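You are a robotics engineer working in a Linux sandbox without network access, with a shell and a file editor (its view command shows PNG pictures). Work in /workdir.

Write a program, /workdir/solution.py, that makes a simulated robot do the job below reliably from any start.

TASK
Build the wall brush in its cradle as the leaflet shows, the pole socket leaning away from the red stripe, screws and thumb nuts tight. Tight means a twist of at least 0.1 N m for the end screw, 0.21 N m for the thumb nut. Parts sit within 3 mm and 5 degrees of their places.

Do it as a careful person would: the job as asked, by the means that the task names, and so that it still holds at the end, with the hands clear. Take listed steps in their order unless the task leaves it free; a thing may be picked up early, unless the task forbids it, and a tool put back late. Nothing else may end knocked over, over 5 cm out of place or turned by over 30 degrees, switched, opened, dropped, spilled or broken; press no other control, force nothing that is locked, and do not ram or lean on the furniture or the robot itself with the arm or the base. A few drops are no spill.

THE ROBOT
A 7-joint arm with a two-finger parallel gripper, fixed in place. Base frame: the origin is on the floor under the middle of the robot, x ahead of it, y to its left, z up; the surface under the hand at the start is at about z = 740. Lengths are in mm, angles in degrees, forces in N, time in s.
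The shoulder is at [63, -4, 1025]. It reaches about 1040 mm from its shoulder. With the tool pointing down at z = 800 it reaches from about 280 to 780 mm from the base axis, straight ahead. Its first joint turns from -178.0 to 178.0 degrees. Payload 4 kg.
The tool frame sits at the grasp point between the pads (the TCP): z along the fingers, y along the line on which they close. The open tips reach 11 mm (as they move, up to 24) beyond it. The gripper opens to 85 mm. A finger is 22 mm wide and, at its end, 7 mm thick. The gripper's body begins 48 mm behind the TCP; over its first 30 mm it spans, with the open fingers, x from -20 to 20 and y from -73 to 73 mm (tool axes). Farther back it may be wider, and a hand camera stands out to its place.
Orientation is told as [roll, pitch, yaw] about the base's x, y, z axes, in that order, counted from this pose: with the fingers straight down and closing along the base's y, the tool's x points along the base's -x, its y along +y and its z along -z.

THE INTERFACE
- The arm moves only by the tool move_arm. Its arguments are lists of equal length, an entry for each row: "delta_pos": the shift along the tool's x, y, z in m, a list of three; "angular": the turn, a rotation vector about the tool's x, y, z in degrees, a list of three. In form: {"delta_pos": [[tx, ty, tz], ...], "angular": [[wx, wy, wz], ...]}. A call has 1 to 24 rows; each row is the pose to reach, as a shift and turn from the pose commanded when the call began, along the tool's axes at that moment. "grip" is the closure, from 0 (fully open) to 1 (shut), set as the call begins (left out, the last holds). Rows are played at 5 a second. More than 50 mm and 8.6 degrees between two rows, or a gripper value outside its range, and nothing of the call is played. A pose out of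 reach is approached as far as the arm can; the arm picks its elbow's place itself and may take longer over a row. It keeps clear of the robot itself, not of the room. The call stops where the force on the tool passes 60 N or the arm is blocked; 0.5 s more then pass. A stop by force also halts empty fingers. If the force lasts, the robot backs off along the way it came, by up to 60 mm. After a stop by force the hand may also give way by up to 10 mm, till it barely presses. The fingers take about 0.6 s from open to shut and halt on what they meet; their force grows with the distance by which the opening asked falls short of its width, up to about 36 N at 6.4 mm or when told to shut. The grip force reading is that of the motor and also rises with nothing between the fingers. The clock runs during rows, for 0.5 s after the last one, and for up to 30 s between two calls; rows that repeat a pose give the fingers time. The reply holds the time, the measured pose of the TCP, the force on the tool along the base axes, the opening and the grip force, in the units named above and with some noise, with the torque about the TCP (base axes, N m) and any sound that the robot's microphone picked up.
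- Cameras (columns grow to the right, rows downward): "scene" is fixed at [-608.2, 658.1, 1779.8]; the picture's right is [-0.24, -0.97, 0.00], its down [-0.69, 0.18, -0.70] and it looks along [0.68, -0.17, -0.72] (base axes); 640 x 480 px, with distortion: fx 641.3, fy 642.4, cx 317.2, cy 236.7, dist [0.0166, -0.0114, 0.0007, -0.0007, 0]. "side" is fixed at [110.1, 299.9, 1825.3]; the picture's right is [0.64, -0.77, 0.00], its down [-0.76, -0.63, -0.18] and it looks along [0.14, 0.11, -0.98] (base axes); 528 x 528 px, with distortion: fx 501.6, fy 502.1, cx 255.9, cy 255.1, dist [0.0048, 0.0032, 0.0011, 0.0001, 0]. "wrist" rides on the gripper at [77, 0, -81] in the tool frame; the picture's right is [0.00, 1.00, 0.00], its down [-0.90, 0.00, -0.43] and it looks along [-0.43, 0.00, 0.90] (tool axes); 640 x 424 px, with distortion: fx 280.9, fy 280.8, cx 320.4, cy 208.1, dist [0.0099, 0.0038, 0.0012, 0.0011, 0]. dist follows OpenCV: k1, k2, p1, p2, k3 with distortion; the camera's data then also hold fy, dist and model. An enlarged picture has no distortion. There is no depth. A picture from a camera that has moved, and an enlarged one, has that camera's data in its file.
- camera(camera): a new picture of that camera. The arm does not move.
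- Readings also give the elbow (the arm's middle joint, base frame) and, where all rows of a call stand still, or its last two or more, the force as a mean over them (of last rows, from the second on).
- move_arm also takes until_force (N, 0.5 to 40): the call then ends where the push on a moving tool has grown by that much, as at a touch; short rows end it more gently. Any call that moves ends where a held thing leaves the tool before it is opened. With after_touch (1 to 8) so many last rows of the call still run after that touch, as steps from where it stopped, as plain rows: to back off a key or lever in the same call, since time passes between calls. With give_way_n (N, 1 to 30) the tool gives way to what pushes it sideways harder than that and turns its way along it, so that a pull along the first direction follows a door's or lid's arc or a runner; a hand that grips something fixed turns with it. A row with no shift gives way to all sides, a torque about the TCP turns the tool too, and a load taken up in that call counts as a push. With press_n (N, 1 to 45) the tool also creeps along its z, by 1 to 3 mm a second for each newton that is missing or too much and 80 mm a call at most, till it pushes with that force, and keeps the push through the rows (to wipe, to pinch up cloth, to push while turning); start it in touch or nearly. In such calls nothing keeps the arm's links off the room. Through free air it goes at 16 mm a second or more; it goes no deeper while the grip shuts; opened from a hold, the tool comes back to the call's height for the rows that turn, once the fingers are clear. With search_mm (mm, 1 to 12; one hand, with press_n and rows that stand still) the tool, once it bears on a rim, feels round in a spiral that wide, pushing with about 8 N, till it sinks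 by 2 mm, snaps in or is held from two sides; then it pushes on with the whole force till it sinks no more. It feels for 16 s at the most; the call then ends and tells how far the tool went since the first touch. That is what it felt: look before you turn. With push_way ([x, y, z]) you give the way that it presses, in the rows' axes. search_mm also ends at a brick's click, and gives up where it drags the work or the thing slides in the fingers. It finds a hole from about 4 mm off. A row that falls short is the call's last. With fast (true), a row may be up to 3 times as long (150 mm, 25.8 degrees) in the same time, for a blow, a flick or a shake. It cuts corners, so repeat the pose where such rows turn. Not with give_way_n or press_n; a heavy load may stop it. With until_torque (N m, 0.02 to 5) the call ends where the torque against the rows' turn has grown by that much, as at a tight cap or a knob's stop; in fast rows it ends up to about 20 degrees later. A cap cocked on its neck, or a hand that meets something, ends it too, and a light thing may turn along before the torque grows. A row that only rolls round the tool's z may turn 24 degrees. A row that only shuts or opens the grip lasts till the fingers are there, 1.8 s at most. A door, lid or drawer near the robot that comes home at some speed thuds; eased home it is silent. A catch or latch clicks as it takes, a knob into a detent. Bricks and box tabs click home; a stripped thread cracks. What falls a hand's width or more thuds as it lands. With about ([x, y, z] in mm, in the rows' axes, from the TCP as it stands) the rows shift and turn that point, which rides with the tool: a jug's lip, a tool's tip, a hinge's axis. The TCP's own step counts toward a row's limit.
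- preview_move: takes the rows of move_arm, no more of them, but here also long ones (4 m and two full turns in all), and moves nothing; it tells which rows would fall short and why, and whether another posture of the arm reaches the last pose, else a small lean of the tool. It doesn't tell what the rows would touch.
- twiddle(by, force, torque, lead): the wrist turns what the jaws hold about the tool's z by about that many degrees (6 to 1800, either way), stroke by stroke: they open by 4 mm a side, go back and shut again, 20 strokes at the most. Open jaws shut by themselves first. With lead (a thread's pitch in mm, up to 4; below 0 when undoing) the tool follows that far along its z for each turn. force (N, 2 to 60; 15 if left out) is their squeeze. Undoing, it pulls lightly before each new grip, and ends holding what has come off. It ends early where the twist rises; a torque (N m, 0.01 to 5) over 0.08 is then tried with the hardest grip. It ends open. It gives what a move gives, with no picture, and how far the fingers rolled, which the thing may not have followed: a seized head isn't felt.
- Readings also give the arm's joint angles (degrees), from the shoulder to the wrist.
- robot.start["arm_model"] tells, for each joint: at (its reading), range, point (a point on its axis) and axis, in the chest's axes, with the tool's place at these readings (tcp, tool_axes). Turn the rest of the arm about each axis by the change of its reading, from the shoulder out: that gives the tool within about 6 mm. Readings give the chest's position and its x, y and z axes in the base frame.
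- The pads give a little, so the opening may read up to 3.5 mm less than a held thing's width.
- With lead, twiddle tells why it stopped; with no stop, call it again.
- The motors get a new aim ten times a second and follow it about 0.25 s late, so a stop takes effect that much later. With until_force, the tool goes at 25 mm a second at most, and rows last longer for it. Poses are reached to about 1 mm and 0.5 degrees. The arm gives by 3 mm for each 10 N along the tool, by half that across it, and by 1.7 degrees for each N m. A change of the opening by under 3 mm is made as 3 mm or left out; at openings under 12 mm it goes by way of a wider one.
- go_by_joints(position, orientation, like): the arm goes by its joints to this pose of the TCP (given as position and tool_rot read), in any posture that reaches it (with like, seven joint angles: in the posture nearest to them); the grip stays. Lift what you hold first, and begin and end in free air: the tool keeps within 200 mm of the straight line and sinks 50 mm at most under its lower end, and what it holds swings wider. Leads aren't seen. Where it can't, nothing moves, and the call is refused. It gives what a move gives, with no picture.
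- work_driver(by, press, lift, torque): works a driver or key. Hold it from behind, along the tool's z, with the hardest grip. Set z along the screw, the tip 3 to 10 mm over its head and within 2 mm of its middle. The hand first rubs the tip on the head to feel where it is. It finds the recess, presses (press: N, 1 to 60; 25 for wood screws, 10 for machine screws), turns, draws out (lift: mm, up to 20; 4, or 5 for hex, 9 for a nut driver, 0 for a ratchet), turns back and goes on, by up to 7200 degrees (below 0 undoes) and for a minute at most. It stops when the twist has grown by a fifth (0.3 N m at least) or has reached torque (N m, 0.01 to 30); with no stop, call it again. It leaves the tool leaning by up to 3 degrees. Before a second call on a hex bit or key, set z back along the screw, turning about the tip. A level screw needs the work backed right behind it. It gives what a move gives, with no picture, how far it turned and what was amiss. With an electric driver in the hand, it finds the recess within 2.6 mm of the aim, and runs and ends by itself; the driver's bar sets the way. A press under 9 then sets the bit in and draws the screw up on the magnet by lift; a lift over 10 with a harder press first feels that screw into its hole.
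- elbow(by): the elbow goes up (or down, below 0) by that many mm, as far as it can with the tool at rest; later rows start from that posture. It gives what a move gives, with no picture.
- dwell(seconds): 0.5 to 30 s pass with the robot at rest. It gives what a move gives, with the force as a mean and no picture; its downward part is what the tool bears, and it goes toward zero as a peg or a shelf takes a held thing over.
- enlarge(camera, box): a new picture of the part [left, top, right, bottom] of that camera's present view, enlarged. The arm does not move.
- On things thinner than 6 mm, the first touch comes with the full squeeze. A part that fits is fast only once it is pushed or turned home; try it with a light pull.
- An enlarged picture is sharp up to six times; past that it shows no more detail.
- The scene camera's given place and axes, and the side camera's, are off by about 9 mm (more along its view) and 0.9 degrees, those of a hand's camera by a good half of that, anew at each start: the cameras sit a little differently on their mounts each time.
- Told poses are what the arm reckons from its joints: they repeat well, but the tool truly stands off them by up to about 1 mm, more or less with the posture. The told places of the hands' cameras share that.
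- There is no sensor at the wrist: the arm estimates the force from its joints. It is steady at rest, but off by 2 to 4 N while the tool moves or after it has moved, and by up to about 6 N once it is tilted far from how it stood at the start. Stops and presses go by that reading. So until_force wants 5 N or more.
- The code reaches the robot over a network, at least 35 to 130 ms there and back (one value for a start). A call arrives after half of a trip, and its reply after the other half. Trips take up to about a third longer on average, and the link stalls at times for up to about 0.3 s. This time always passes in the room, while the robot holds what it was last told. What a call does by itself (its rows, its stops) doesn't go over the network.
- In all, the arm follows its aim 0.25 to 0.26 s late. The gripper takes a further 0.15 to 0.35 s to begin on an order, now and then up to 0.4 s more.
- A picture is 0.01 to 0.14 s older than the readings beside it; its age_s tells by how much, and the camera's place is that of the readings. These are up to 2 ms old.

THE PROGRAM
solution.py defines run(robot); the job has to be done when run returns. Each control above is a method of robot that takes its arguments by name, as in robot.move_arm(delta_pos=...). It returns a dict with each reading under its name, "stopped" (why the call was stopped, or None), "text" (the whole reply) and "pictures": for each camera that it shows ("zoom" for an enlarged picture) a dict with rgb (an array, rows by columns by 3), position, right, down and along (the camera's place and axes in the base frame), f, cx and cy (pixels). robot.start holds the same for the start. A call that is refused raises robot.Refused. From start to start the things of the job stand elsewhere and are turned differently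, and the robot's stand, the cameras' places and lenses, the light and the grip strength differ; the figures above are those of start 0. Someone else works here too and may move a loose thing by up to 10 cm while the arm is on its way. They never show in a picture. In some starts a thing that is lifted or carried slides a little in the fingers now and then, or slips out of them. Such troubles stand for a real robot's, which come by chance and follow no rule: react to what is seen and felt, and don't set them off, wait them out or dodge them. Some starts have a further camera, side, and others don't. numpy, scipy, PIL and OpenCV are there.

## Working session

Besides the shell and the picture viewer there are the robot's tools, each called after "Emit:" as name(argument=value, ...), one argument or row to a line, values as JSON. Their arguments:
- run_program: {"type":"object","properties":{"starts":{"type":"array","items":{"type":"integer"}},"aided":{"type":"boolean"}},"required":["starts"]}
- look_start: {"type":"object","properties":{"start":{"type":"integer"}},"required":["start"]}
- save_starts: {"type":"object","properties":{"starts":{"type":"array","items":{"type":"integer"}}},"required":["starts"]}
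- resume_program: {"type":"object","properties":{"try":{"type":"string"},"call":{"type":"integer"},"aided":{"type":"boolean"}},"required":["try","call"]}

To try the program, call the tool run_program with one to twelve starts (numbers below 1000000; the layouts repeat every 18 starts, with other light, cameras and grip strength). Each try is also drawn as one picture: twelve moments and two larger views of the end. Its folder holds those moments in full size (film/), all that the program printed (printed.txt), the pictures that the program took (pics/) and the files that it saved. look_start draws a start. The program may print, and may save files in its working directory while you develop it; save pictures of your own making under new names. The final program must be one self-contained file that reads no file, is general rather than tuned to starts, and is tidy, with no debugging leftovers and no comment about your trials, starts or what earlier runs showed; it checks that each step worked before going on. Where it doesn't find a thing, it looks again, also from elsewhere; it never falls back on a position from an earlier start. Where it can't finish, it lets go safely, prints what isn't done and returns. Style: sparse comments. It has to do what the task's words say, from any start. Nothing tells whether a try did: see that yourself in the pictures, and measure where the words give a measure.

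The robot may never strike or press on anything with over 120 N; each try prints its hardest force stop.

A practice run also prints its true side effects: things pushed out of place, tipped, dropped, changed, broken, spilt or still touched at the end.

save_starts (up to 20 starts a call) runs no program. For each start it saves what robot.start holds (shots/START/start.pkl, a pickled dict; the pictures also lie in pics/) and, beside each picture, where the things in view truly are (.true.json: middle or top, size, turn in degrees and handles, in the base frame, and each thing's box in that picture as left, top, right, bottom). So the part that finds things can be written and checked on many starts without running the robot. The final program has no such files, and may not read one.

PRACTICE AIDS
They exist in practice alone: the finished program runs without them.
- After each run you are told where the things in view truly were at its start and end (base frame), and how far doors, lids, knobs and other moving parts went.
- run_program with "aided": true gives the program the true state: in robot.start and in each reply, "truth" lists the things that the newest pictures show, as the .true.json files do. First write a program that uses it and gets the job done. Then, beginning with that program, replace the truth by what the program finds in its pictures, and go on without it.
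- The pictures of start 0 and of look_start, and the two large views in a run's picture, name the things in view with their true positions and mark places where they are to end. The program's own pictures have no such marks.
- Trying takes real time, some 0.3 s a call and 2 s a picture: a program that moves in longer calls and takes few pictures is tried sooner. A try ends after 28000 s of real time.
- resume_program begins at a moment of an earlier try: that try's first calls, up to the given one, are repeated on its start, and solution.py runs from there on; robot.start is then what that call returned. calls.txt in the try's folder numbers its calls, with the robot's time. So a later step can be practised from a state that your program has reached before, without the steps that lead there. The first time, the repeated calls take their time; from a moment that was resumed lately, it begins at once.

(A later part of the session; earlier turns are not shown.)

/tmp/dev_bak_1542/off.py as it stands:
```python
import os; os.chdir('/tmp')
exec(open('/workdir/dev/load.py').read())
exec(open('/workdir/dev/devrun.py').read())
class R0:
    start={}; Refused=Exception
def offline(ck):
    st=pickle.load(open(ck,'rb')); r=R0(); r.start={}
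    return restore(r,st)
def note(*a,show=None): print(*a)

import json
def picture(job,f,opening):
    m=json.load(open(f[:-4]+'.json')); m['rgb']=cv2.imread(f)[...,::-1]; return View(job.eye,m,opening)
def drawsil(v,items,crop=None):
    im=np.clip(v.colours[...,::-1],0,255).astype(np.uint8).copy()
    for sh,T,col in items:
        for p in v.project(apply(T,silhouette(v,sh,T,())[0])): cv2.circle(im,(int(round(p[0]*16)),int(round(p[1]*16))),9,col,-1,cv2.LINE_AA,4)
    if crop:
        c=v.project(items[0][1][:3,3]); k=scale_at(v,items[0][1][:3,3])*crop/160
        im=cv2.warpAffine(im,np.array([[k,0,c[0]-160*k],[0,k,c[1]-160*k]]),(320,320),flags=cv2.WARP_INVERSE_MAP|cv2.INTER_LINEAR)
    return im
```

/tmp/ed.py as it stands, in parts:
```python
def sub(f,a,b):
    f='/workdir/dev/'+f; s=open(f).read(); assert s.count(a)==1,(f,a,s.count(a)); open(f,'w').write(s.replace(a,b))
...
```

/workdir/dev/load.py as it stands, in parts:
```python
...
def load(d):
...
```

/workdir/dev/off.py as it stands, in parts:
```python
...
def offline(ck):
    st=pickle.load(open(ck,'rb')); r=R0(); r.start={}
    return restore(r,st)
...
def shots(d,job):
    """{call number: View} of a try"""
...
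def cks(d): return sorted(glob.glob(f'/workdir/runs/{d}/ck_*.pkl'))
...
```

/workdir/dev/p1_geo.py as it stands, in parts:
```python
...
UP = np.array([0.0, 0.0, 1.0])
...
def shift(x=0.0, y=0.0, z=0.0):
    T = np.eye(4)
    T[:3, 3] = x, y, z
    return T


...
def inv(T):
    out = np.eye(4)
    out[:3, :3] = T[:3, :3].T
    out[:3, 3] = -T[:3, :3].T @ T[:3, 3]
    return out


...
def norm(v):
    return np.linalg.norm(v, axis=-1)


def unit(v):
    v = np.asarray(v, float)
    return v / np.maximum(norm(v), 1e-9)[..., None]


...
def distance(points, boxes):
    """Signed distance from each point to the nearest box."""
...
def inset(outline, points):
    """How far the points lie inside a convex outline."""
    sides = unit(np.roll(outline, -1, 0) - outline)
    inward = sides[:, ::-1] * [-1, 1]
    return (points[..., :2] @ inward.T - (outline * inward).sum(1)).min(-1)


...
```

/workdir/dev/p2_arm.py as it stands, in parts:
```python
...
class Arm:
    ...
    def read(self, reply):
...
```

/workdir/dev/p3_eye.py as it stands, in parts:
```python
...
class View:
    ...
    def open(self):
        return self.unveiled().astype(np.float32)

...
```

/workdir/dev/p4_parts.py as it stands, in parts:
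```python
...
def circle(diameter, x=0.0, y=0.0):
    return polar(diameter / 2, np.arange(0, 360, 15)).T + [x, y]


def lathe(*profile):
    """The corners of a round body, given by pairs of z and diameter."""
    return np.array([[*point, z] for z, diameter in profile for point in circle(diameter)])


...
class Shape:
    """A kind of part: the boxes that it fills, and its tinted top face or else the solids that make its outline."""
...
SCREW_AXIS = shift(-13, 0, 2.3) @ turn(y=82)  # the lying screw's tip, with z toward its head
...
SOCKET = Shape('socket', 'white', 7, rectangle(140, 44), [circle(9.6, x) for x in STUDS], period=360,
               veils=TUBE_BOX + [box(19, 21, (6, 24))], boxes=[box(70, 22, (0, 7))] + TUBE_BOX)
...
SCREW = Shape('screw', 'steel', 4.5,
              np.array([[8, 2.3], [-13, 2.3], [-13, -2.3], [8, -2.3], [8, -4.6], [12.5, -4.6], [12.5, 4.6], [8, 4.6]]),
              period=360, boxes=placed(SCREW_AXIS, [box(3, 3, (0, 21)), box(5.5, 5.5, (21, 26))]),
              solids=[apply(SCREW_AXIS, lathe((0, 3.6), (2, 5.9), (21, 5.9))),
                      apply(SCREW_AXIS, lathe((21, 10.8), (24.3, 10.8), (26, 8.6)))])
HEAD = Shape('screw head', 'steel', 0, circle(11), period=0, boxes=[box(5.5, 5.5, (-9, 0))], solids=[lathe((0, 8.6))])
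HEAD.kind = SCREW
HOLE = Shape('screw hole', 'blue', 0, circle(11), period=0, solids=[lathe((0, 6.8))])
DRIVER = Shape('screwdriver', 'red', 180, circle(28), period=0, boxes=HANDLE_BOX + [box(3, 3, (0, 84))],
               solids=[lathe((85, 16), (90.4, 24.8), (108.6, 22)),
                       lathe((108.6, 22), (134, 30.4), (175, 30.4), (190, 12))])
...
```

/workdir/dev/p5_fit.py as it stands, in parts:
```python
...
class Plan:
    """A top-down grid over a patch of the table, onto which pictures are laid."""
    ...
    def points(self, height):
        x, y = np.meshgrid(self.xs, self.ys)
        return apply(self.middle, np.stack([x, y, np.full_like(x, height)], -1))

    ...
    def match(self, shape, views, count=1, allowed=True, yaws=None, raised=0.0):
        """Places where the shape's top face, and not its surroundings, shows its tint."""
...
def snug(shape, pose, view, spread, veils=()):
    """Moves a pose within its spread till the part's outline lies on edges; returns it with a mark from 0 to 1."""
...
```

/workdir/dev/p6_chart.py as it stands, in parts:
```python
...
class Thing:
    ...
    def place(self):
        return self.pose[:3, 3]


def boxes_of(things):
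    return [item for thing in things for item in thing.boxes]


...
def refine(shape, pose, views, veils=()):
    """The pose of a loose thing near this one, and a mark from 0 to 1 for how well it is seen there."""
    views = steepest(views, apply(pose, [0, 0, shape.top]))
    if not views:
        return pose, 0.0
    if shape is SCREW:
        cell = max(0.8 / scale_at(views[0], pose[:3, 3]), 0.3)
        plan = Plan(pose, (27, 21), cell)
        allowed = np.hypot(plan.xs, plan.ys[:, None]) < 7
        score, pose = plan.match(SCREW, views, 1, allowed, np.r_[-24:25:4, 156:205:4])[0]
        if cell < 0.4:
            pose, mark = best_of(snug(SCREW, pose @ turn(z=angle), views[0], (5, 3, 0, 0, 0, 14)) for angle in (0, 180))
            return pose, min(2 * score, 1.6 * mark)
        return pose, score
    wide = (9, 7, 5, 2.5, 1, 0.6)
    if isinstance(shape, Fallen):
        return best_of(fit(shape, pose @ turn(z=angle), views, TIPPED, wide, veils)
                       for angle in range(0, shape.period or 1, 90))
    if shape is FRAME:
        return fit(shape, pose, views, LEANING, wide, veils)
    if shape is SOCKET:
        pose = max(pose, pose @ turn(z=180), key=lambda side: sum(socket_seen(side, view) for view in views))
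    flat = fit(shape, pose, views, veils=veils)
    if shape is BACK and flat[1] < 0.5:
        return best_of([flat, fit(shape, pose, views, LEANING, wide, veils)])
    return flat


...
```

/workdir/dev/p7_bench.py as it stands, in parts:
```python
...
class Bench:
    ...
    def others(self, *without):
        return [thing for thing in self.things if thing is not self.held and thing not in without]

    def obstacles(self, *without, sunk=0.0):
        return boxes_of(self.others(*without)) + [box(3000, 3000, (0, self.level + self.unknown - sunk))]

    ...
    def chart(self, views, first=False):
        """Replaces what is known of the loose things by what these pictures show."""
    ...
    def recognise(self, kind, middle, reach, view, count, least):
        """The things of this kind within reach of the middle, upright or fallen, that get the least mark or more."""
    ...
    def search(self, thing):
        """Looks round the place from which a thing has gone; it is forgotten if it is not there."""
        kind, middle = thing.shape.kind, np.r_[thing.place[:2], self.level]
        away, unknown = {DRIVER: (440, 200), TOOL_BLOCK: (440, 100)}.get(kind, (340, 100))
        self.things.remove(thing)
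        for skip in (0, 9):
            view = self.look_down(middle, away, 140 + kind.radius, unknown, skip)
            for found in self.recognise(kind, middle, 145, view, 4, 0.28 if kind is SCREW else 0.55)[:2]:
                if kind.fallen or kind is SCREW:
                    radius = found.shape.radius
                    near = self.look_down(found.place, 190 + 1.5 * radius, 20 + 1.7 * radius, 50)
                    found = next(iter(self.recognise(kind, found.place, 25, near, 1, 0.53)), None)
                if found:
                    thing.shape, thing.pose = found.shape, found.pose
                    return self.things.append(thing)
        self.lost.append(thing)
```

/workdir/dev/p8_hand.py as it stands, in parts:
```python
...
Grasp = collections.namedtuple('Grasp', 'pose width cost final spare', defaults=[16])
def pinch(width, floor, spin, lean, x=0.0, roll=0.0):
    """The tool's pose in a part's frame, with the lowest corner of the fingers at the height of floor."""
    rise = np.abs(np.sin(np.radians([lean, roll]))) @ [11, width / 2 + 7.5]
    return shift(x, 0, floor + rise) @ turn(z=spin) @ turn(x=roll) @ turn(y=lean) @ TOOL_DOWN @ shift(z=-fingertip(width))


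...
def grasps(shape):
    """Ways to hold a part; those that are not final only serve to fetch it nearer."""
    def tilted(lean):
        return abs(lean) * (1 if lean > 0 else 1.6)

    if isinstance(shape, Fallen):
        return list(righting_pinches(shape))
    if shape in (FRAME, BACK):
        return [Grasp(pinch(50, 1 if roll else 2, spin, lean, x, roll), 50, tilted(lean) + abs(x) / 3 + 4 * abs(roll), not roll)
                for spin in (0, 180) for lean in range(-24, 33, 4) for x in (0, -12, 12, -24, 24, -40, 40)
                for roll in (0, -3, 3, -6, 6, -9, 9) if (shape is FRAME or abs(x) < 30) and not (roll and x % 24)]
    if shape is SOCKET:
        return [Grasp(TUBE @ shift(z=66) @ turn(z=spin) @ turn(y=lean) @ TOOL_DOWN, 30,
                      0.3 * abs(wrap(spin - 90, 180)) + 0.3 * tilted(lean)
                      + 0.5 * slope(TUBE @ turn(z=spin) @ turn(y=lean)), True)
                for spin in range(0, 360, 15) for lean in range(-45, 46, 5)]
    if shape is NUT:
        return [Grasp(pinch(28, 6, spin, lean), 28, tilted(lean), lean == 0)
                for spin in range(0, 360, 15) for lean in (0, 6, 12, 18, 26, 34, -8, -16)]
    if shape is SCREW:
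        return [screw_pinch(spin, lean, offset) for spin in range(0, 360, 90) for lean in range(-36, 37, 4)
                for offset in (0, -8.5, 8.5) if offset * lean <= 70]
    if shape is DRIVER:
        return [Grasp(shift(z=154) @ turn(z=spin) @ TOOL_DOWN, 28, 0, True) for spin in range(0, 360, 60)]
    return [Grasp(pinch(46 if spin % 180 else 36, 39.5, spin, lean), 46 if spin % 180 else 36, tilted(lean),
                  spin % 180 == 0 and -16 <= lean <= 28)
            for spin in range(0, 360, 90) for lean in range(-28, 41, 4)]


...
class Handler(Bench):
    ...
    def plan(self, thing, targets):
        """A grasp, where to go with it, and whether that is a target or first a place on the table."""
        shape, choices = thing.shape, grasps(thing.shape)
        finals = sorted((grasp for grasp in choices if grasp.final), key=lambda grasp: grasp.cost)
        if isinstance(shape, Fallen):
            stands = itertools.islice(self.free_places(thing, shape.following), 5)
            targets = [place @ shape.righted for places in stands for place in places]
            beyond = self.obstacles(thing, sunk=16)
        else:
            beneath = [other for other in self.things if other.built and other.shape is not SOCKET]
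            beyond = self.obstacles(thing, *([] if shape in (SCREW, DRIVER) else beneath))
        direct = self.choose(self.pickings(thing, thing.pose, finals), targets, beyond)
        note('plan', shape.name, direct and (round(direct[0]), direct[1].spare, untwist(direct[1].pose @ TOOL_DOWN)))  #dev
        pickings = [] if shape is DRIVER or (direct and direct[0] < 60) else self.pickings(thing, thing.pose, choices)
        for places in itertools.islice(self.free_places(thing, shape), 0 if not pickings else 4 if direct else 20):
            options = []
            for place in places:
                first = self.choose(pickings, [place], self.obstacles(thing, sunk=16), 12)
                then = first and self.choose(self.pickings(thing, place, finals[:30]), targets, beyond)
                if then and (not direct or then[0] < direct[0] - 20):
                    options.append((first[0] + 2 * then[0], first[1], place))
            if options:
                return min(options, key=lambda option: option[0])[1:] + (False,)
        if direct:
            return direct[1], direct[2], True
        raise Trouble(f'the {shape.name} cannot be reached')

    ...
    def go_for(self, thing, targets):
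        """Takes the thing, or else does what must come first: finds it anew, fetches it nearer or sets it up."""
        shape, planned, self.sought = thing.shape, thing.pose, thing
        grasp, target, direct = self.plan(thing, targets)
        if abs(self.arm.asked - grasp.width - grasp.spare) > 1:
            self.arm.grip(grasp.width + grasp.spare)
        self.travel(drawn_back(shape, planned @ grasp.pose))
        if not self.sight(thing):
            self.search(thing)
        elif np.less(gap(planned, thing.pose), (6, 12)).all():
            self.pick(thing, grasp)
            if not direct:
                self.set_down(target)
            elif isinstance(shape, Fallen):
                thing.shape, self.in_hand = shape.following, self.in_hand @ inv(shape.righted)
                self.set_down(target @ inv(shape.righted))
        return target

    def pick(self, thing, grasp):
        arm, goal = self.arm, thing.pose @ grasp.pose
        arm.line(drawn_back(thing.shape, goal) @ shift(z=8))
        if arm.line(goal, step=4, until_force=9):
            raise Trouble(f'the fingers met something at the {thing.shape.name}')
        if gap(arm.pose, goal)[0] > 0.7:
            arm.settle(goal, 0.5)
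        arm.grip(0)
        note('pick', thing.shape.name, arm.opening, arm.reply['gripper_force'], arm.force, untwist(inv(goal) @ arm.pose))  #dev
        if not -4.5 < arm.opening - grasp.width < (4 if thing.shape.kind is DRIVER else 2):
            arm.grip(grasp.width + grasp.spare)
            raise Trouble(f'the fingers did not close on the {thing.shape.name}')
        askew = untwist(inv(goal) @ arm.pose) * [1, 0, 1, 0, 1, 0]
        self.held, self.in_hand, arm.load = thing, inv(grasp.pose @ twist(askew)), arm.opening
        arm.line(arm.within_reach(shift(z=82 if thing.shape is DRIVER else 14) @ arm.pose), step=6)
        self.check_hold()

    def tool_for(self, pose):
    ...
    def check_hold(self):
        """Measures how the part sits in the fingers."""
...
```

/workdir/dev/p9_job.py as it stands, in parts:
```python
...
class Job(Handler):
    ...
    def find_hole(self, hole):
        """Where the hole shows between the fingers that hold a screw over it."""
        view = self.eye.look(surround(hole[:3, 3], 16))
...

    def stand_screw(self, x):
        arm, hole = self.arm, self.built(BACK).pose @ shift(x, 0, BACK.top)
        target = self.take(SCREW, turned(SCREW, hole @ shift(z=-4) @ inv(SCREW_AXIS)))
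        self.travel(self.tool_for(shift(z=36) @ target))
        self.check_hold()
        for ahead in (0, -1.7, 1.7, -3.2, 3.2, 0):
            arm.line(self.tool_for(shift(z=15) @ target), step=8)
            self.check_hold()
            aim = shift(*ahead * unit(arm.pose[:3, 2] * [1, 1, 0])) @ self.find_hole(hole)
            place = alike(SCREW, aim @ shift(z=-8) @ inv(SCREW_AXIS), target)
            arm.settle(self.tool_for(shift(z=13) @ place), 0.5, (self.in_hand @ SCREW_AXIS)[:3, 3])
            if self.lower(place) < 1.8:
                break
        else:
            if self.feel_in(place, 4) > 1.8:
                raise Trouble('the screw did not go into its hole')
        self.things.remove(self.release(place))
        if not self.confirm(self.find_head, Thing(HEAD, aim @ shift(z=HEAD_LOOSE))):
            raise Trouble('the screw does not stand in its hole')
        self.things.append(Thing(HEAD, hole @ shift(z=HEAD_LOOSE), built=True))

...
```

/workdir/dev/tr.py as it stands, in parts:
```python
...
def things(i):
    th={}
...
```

View /tmp/m.png

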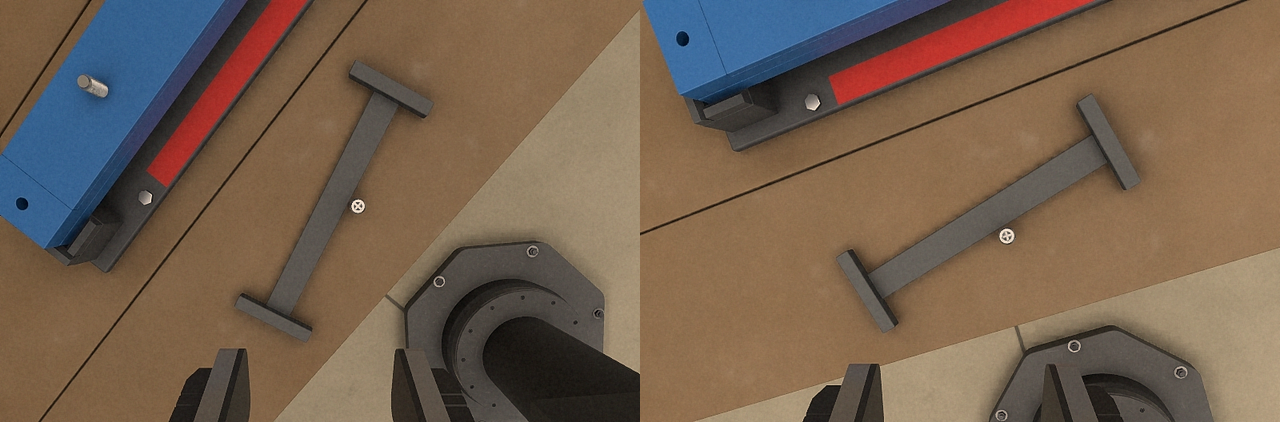

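```bash
cd /workdir; grep -l "pick fallen" runs/*/notes.txt; grep -h -E "(pick|plan|sight) fallen" runs/02[0-7]*/notes.txt | cut -c1-140 | head -20; cat > /tmp/e6.py <<'E'
exec(open('/tmp/ed.py').read())
sub('p4_parts.py',"HEAD.kind = SCREW\n","""UPRIGHT = Shape('upright screw', 'steel', 26, circle(10), period=0, solids=[lathe((26, 8.6))])
HEAD.kind, UPRIGHT.kind, UPRIGHT.rest, SCREW.fallen = SCREW, SCREW, inv(SCREW_AXIS), [UPRIGHT]
""")
sub('p6_chart.py',"    wide = (9, 7, 5, 2.5, 1, 0.6)\n","""    if shape is UPRIGHT:
        return snug(shape, pose, views[0], (4, 4, 0, 0, 0, 0))
    wide = (9, 7, 5, 2.5, 1, 0.6)
""")
sub('p7_bench.py',"if kind.fallen or kind is SCREW:","if kind.fallen:")
sub('p8_hand.py',"    if shape is DRIVER:\n        return [Grasp(shift(z=154)","""    if shape is UPRIGHT:
        return [Grasp(pinch(11, 16, spin, lean), 11, tilted(lean), True)
                for spin in range(0, 360, 15) for lean in range(-14, 29, 7)]
    if shape is DRIVER:
        return [Grasp(shift(z=154)""")
sub('p8_hand.py',"""            beneath = [other for other in self.things if other.built and other.shape is not SOCKET]
            beyond = self.obstacles(thing, *([] if shape in (SCREW, DRIVER) else beneath))""","""            targets = [target @ inv(shape.rest) for target in targets]
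            beneath = [other for other in self.things if other.built and other.shape is not SOCKET]
            beyond = self.obstacles(thing, *([] if shape.kind in (SCREW, DRIVER) else beneath))""")
sub('p8_hand.py',"""            self.pick(thing, grasp)
            if not direct:""","""            self.pick(thing, grasp)
            if shape is UPRIGHT:
                thing.shape, self.in_hand, target = SCREW, self.in_hand @ shape.rest, target @ shape.rest
            self.check_hold()
            if not direct:""")
sub('p8_hand.py',"""arm.pose), step=6)
        self.check_hold()
""","""arm.pose), step=6)
""")
sub('p9_job.py',"aim = shift(*ahead * unit(arm.pose[:3, 2] * [1, 1, 0])) @ self.find_hole(hole)","aim = shift(*ahead * np.cross(UP, arm.pose[:3, 1])) @ self.find_hole(hole)")
E
python3 /tmp/e6.py
cat > /tmp/s2.py <<'E'
exec(open('/workdir/dev/off.py').read())
def err(*a): return ''
d='023_start41'; job=offline([c for c in cks(d) if '0309' in c][0]); S=shots(d,job)
for n in (307,309):
    t=time.time(); print([(x.shape.name,x.place) for x in job.recognise(SCREW,np.array([340,400,740]),145,S[n],4,.28)],time.time()-t)
for n,p in ((357,(900,50)),(364,(900,50)),(372,(1000,150))):
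    print([(x.shape.name,x.place) for x in job.recognise(SCREW,np.array([*p,740]),145,S[n],4,.28)])
job=offline([c for c in cks(d) if '0331' in c][0]); job.chart([S[n] for n in (337,339,341,343,345,347,349)]); print([(x.shape.name,x.place) for x in job.things if x.shape.kind in (SCREW,DRIVER)]); print(job.outline.round())
d='023_start61'; job=offline([c for c in cks(d) if '0240' in c][0]); S=shots(d,job); job.things.remove(min((t for t in job.things if t.shape is SCREW),key=lambda t:norm(t.place[:2]-(351,514))))
for n in (240,243): print([(x.shape.name,x.place) for x in job.recognise(SCREW,np.array([351,514,740]),145 if n==240 else 25,S[n],4,.28)])
E
python3 /tmp/s2.py
```

```text
recognise [(0.72, 1, array([354., 368.])), (0.47, 1, array([294., 454.])), (0.46, 1, array([268., 412.])), (0.22, 1, array([208., 430.]))]
[('upright screw', array([354.1, 367.7, 740. ])), ('upright screw', array([294.4, 453.5, 740. ])), ('upright screw', array([268.2, 411.6, 740. ]))] 0.9238631725311279
recognise [(0.7, 1, array([354., 367.])), (0.52, 1, array([269., 411.])), (0.51, 1, array([295., 452.])), (0.36, 1, array([330., 544.]))]
[('upright screw', array([354.1, 367.2, 740. ])), ('upright screw', array([269. , 410.6, 740. ])), ('upright screw', array([294.6, 451.6, 740. ])), ('upright screw', array([329.8, 543.7, 740. ]))] 1.1140055656433105
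recognise [(0.54, 1, array([792., -39.])), (0.29, 1, array([813., -89.])), (0.27, 0, array([801., -48.])), (0.22, 0, array([823., -95.]))]
[('upright screw', array([792.5, -38.8, 740. ])), ('upright screw', array([813. , -88.7, 740. ]))]
recognise [(0.55, 1, array([892.,  48.])), (0.52, 1, array([986., 142.])), (0.33, 1, array([1030.,  116.])), (0.3, 0, array([904.,  48.]))]
[('upright screw', array([892.4,  47.9, 740. ])), ('upright screw', array([986.1, 142. , 740. ])), ('upright screw', array([1029.9,  115.6,  740. ])), ('screw', array([903.6,  47.6, 740. ])), ('screw', array([1003.6,  146.6,  740. ]))]
recognise [(0.55, 1, array([893.,  48.])), (0.52, 1, array([986., 142.])), (0.33, 1, array([1030.,  115.])), (0.3, 0, array([903.,  48.]))]
[('upright screw', array([892.7,  47.7, 740. ])), ('upright screw', array([986.4, 141.7, 740. ])), ('upright screw', array([1029.7,  114.7,  740. ])), ('screw', array([903.4,  47.8, 740. ])), ('screw', array([1003.7,  148.6,  740. ]))]
chart tool block [0.77, 0.29, 0.28, 0.21] 
chart socket [0.85, 0.48, 0.46, 0.26] 
chart frame rest [0.84, 0.45, 0.44, 0.38] 
chart screw block [0.9, 0.5, 0.47, 0.16] 
chart thumb nut [0.84, 0.83, 0.19, 0.17, 0.07]  
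chart screw [0.27, 0.19, 0.19, 0.19] 
[('screw head', array([373. , 565.4, 816. ])), ('screwdriver', array([674. , 147.5, 746.1])), ('screw', array([744.3, 117.6, 740.1]))]
[[1163.  252.]
 [1163.  259.]
 [1138.  425.]
 [1028.  535.]
 [ 391. 1170.]
 [ 380. 1181.]
 [ 338. 1160.]
 [ 264. 1121.]
 [ 190. 1082.]
 [ 144. 1057.]
 [  84. 1004.]
 [  24.  944.]
 [ -47.  873.]
 [-121.  798.]
 [-132.  788.]
 [-139.  781.]
 [-139.  767.]
 [-135.  763.]
 [-128.  756.]
 [ -75.  703.]
 [  42.  587.]
 [  52.  576.]
 [  59.  569.]
 [ 767. -130.]
 [ 774. -130.]
 [ 781. -130.]
 [ 976.   57.]
 [ 990.   71.]
 [1032.  114.]
 [1057.  139.]
 [1067.  149.]
 [1085.  167.]]
recognise [(0.5, 0, array([350., 515.])), (0.46, 1, array([358., 516.])), (0.39, 1, array([328., 420.])), (0.35, 1, array([381., 473.]))]
[('screw', array([350.1, 515.4, 740. ])), ('upright screw', array([358.1, 516.2, 740. ])), ('upright screw', array([328.4, 420.3, 740. ])), ('upright screw', array([380.7, 473. , 740. ]))]
recognise [(0.78, 0, array([349., 516.])), (0.4, 1, array([379., 518.]))]
[('screw', array([349.2, 515.9, 740. ])), ('upright screw', array([378.5, 518.2, 740. ]))]
```

```bash
cd /workdir; cat > /tmp/s3.py <<'E'
exec(open('/workdir/dev/off.py').read())
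def err(*a): return ''
def show(job,views,plan):
    pts=plan.points(3); allowed=(inset(job.outline,pts)>-4)&(distance(pts,boxes_of(job.others()))>2.5)
    print([(round(s,2),round(refine(UPRIGHT,p,views)[1],2),p[:2,3].round().astype(int).tolist()) for s,p in plan.match(UPRIGHT,views,4,allowed)])
d='023_start41'; job=offline([c for c in cks(d) if '0309' in c][0]); S=shots(d,job)
for n,p in ((307,(340,400)),(309,(340,400)),(357,(900,50)),(364,(900,50))): show(job,[S[n]],Plan(shift(*p,740),[150,150],1.5))
show(job,[S[n] for n in (337,339,341,343,345,347,349)],Plan(job.cradle.pose@shift(y=-20),(620,330),2))
for f in sorted(glob.glob('/tmp/cal_*.pkl'))[::4]:
    d=f[9:-4]; c=pickle.load(open(f,'rb')); job=offline(c['ck']); job.eye.error=c['error']; S=shots(d,job); show(job,[S[n] for n in c['sur']],Plan(job.cradle.pose@shift(y=-20),(620,330),2))
E
python3 /tmp/s3.py; ls runs/022_start19 runs/021_start19 | head -50; cat runs/022_start19/printed.txt | head; wc -l runs/022_start19/calls.txt; tail -3 runs/022_start19/calls.txt
```

```text
[(0.54, 0.9, [354, 367]), (0.45, 0.0, [208, 430]), (0.41, 0.53, [296, 451]), (0.41, 0.51, [272, 412])]
[(0.54, 0.49, [295, 448]), (0.53, 0.51, [272, 412]), (0.51, 0.89, [354, 367]), (0.4, 0.32, [331, 541])]
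[(0.42, 0.0, [750, -94]), (0.4, 0.18, [814, -90]), (0.37, 0.71, [792, -38]), (0.11, 0.24, [818, -54])]
[(0.36, 0.74, [892, 48]), (0.35, 0.32, [1032, 116]), (0.34, 0.69, [987, 143]), (0.23, 0.15, [816, -100])]
[(0.49, 0.38, [730, 117]), (0.48, 0.85, [352, 367]), (0.39, 0.34, [428, 873]), (0.38, 0.36, [693, 570])]
[(0.39, 0.37, [577, -34]), (0.38, 0.37, [39, 636]), (0.37, 0.76, [-130, 709]), (0.37, 0.32, [321, 730])]
[(0.38, 0.34, [360, 228]), (0.37, 0.28, [180, 464]), (0.36, 0.35, [177, 571]), (0.36, 0.44, [677, 64])]
[(0.4, 0.39, [590, -57]), (0.36, 0.27, [206, 418]), (0.35, 0.36, [753, 386]), (0.34, 0.26, [136, 584])]
[(0.4, 0.35, [359, 226]), (0.39, 0.34, [669, 58]), (0.37, 0.35, [391, 257]), (0.35, 0.32, [183, 462])]
[(0.41, 0.31, [486, 256]), (0.41, 0.31, [457, 223]), (0.38, 0.2, [412, 317]), (0.37, 0.17, [303, 411])]
runs/021_start19:
calls.txt
film
film.png
fit_0258_sight.jpg
fit_0263_outline.jpg
fit_0266_whole.jpg
fit_0267_outline.jpg
fit_0268_head.jpg
fit_0271_whole.jpg
fit_0273_whole.jpg
fit_0281_whole.jpg
fit_0282_outline.jpg
fit_0283_head.jpg
fit_0290_whole.jpg
fit_0292_whole.jpg
fit_0297_whole.jpg
fit_0298_outline.jpg
fit_0299_head.jpg
fit_0303_whole.jpg
fit_0305_whole.jpg
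fit_0310_whole.jpg
fit_0311_outline.jpg
fit_0312_head.jpg
fit_0316_whole.jpg
fit_0318_whole.jpg
fit_0325_whole.jpg
fit_0326_outline.jpg
fit_0327_head.jpg
fit_0330_whole.jpg
fit_0332_whole.jpg
fit_0340_whole.jpg
fit_0341_outline.jpg
fit_0342_head.jpg
fit_0345_whole.jpg
fit_0347_whole.jpg
fit_0352_whole.jpg
fit_0353_outline.jpg
fit_0354_head.jpg
fit_0357_whole.jpg
fit_0359_whole.jpg
fit_0364_whole.jpg
fit_0365_outline.jpg
fit_0366_head.jpg
fit_0370_whole.jpg
fit_0372_whole.jpg
moves.txt
notes.txt
pics
printed.txt
222 runs/022_start19/calls.txt
220 332.9 s move_arm
221 333.8 s elbow
222 333.9 s enlarge
```

```bash
cd /workdir; ls dev runs; wc -l dev/p*.py
```

```text
dev:
base0.py
build.py
cal0.py
cal1.npy
devrun.py
e1.py
e2.py
e3.py
e4.py
e5.py
e6.py
e7.py
e8.py
ev1.py
ev2.py
ex1.py
ex2.py
ex3.py
ex4.py
lay.py
lim.py
load.py
mock.py
mont.py
n.sh
off.py
p1_geo.py
p2_arm.py
p3_eye.py
p4_parts.py
p5_fit.py
p6_chart.py
p7_bench.py
p8_hand.py
p9_job.py
tr.py
tri.py

runs:
002_start0
003_start1
004_start1
005_start22
005_start30
006_start36
006_start4
006_start43
006_start53
007_start0
008_start0
008_start17
008_start4
009_start0
009_start17
009_start4
010_start0
010_start17
010_start4
010_start8
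011_start17
012_start17
013_start17
014_start17
015_start17
016_start17
017_start17
018_start17
019_start17
020_start19
020_start20
020_start21
020_start23
020_start24
020_start25
020_start26
020_start27
021_start19
022_start19
023_start37
023_start38
023_start39
023_start41
023_start42
023_start45
023_start48
023_start49
023_start51
023_start52
023_start54
023_start61
024_start39
025_start39
026_start39
027_start39
028_start54
029_start54
030_start54
031_start54
  199 dev/p1_geo.py
  219 dev/p2_arm.py
  101 dev/p3_eye.py
  136 dev/p4_parts.py
  230 dev/p5_fit.py
  130 dev/p6_chart.py
  222 dev/p7_bench.py
  357 dev/p8_hand.py
  309 dev/p9_job.py
 1903 total
```

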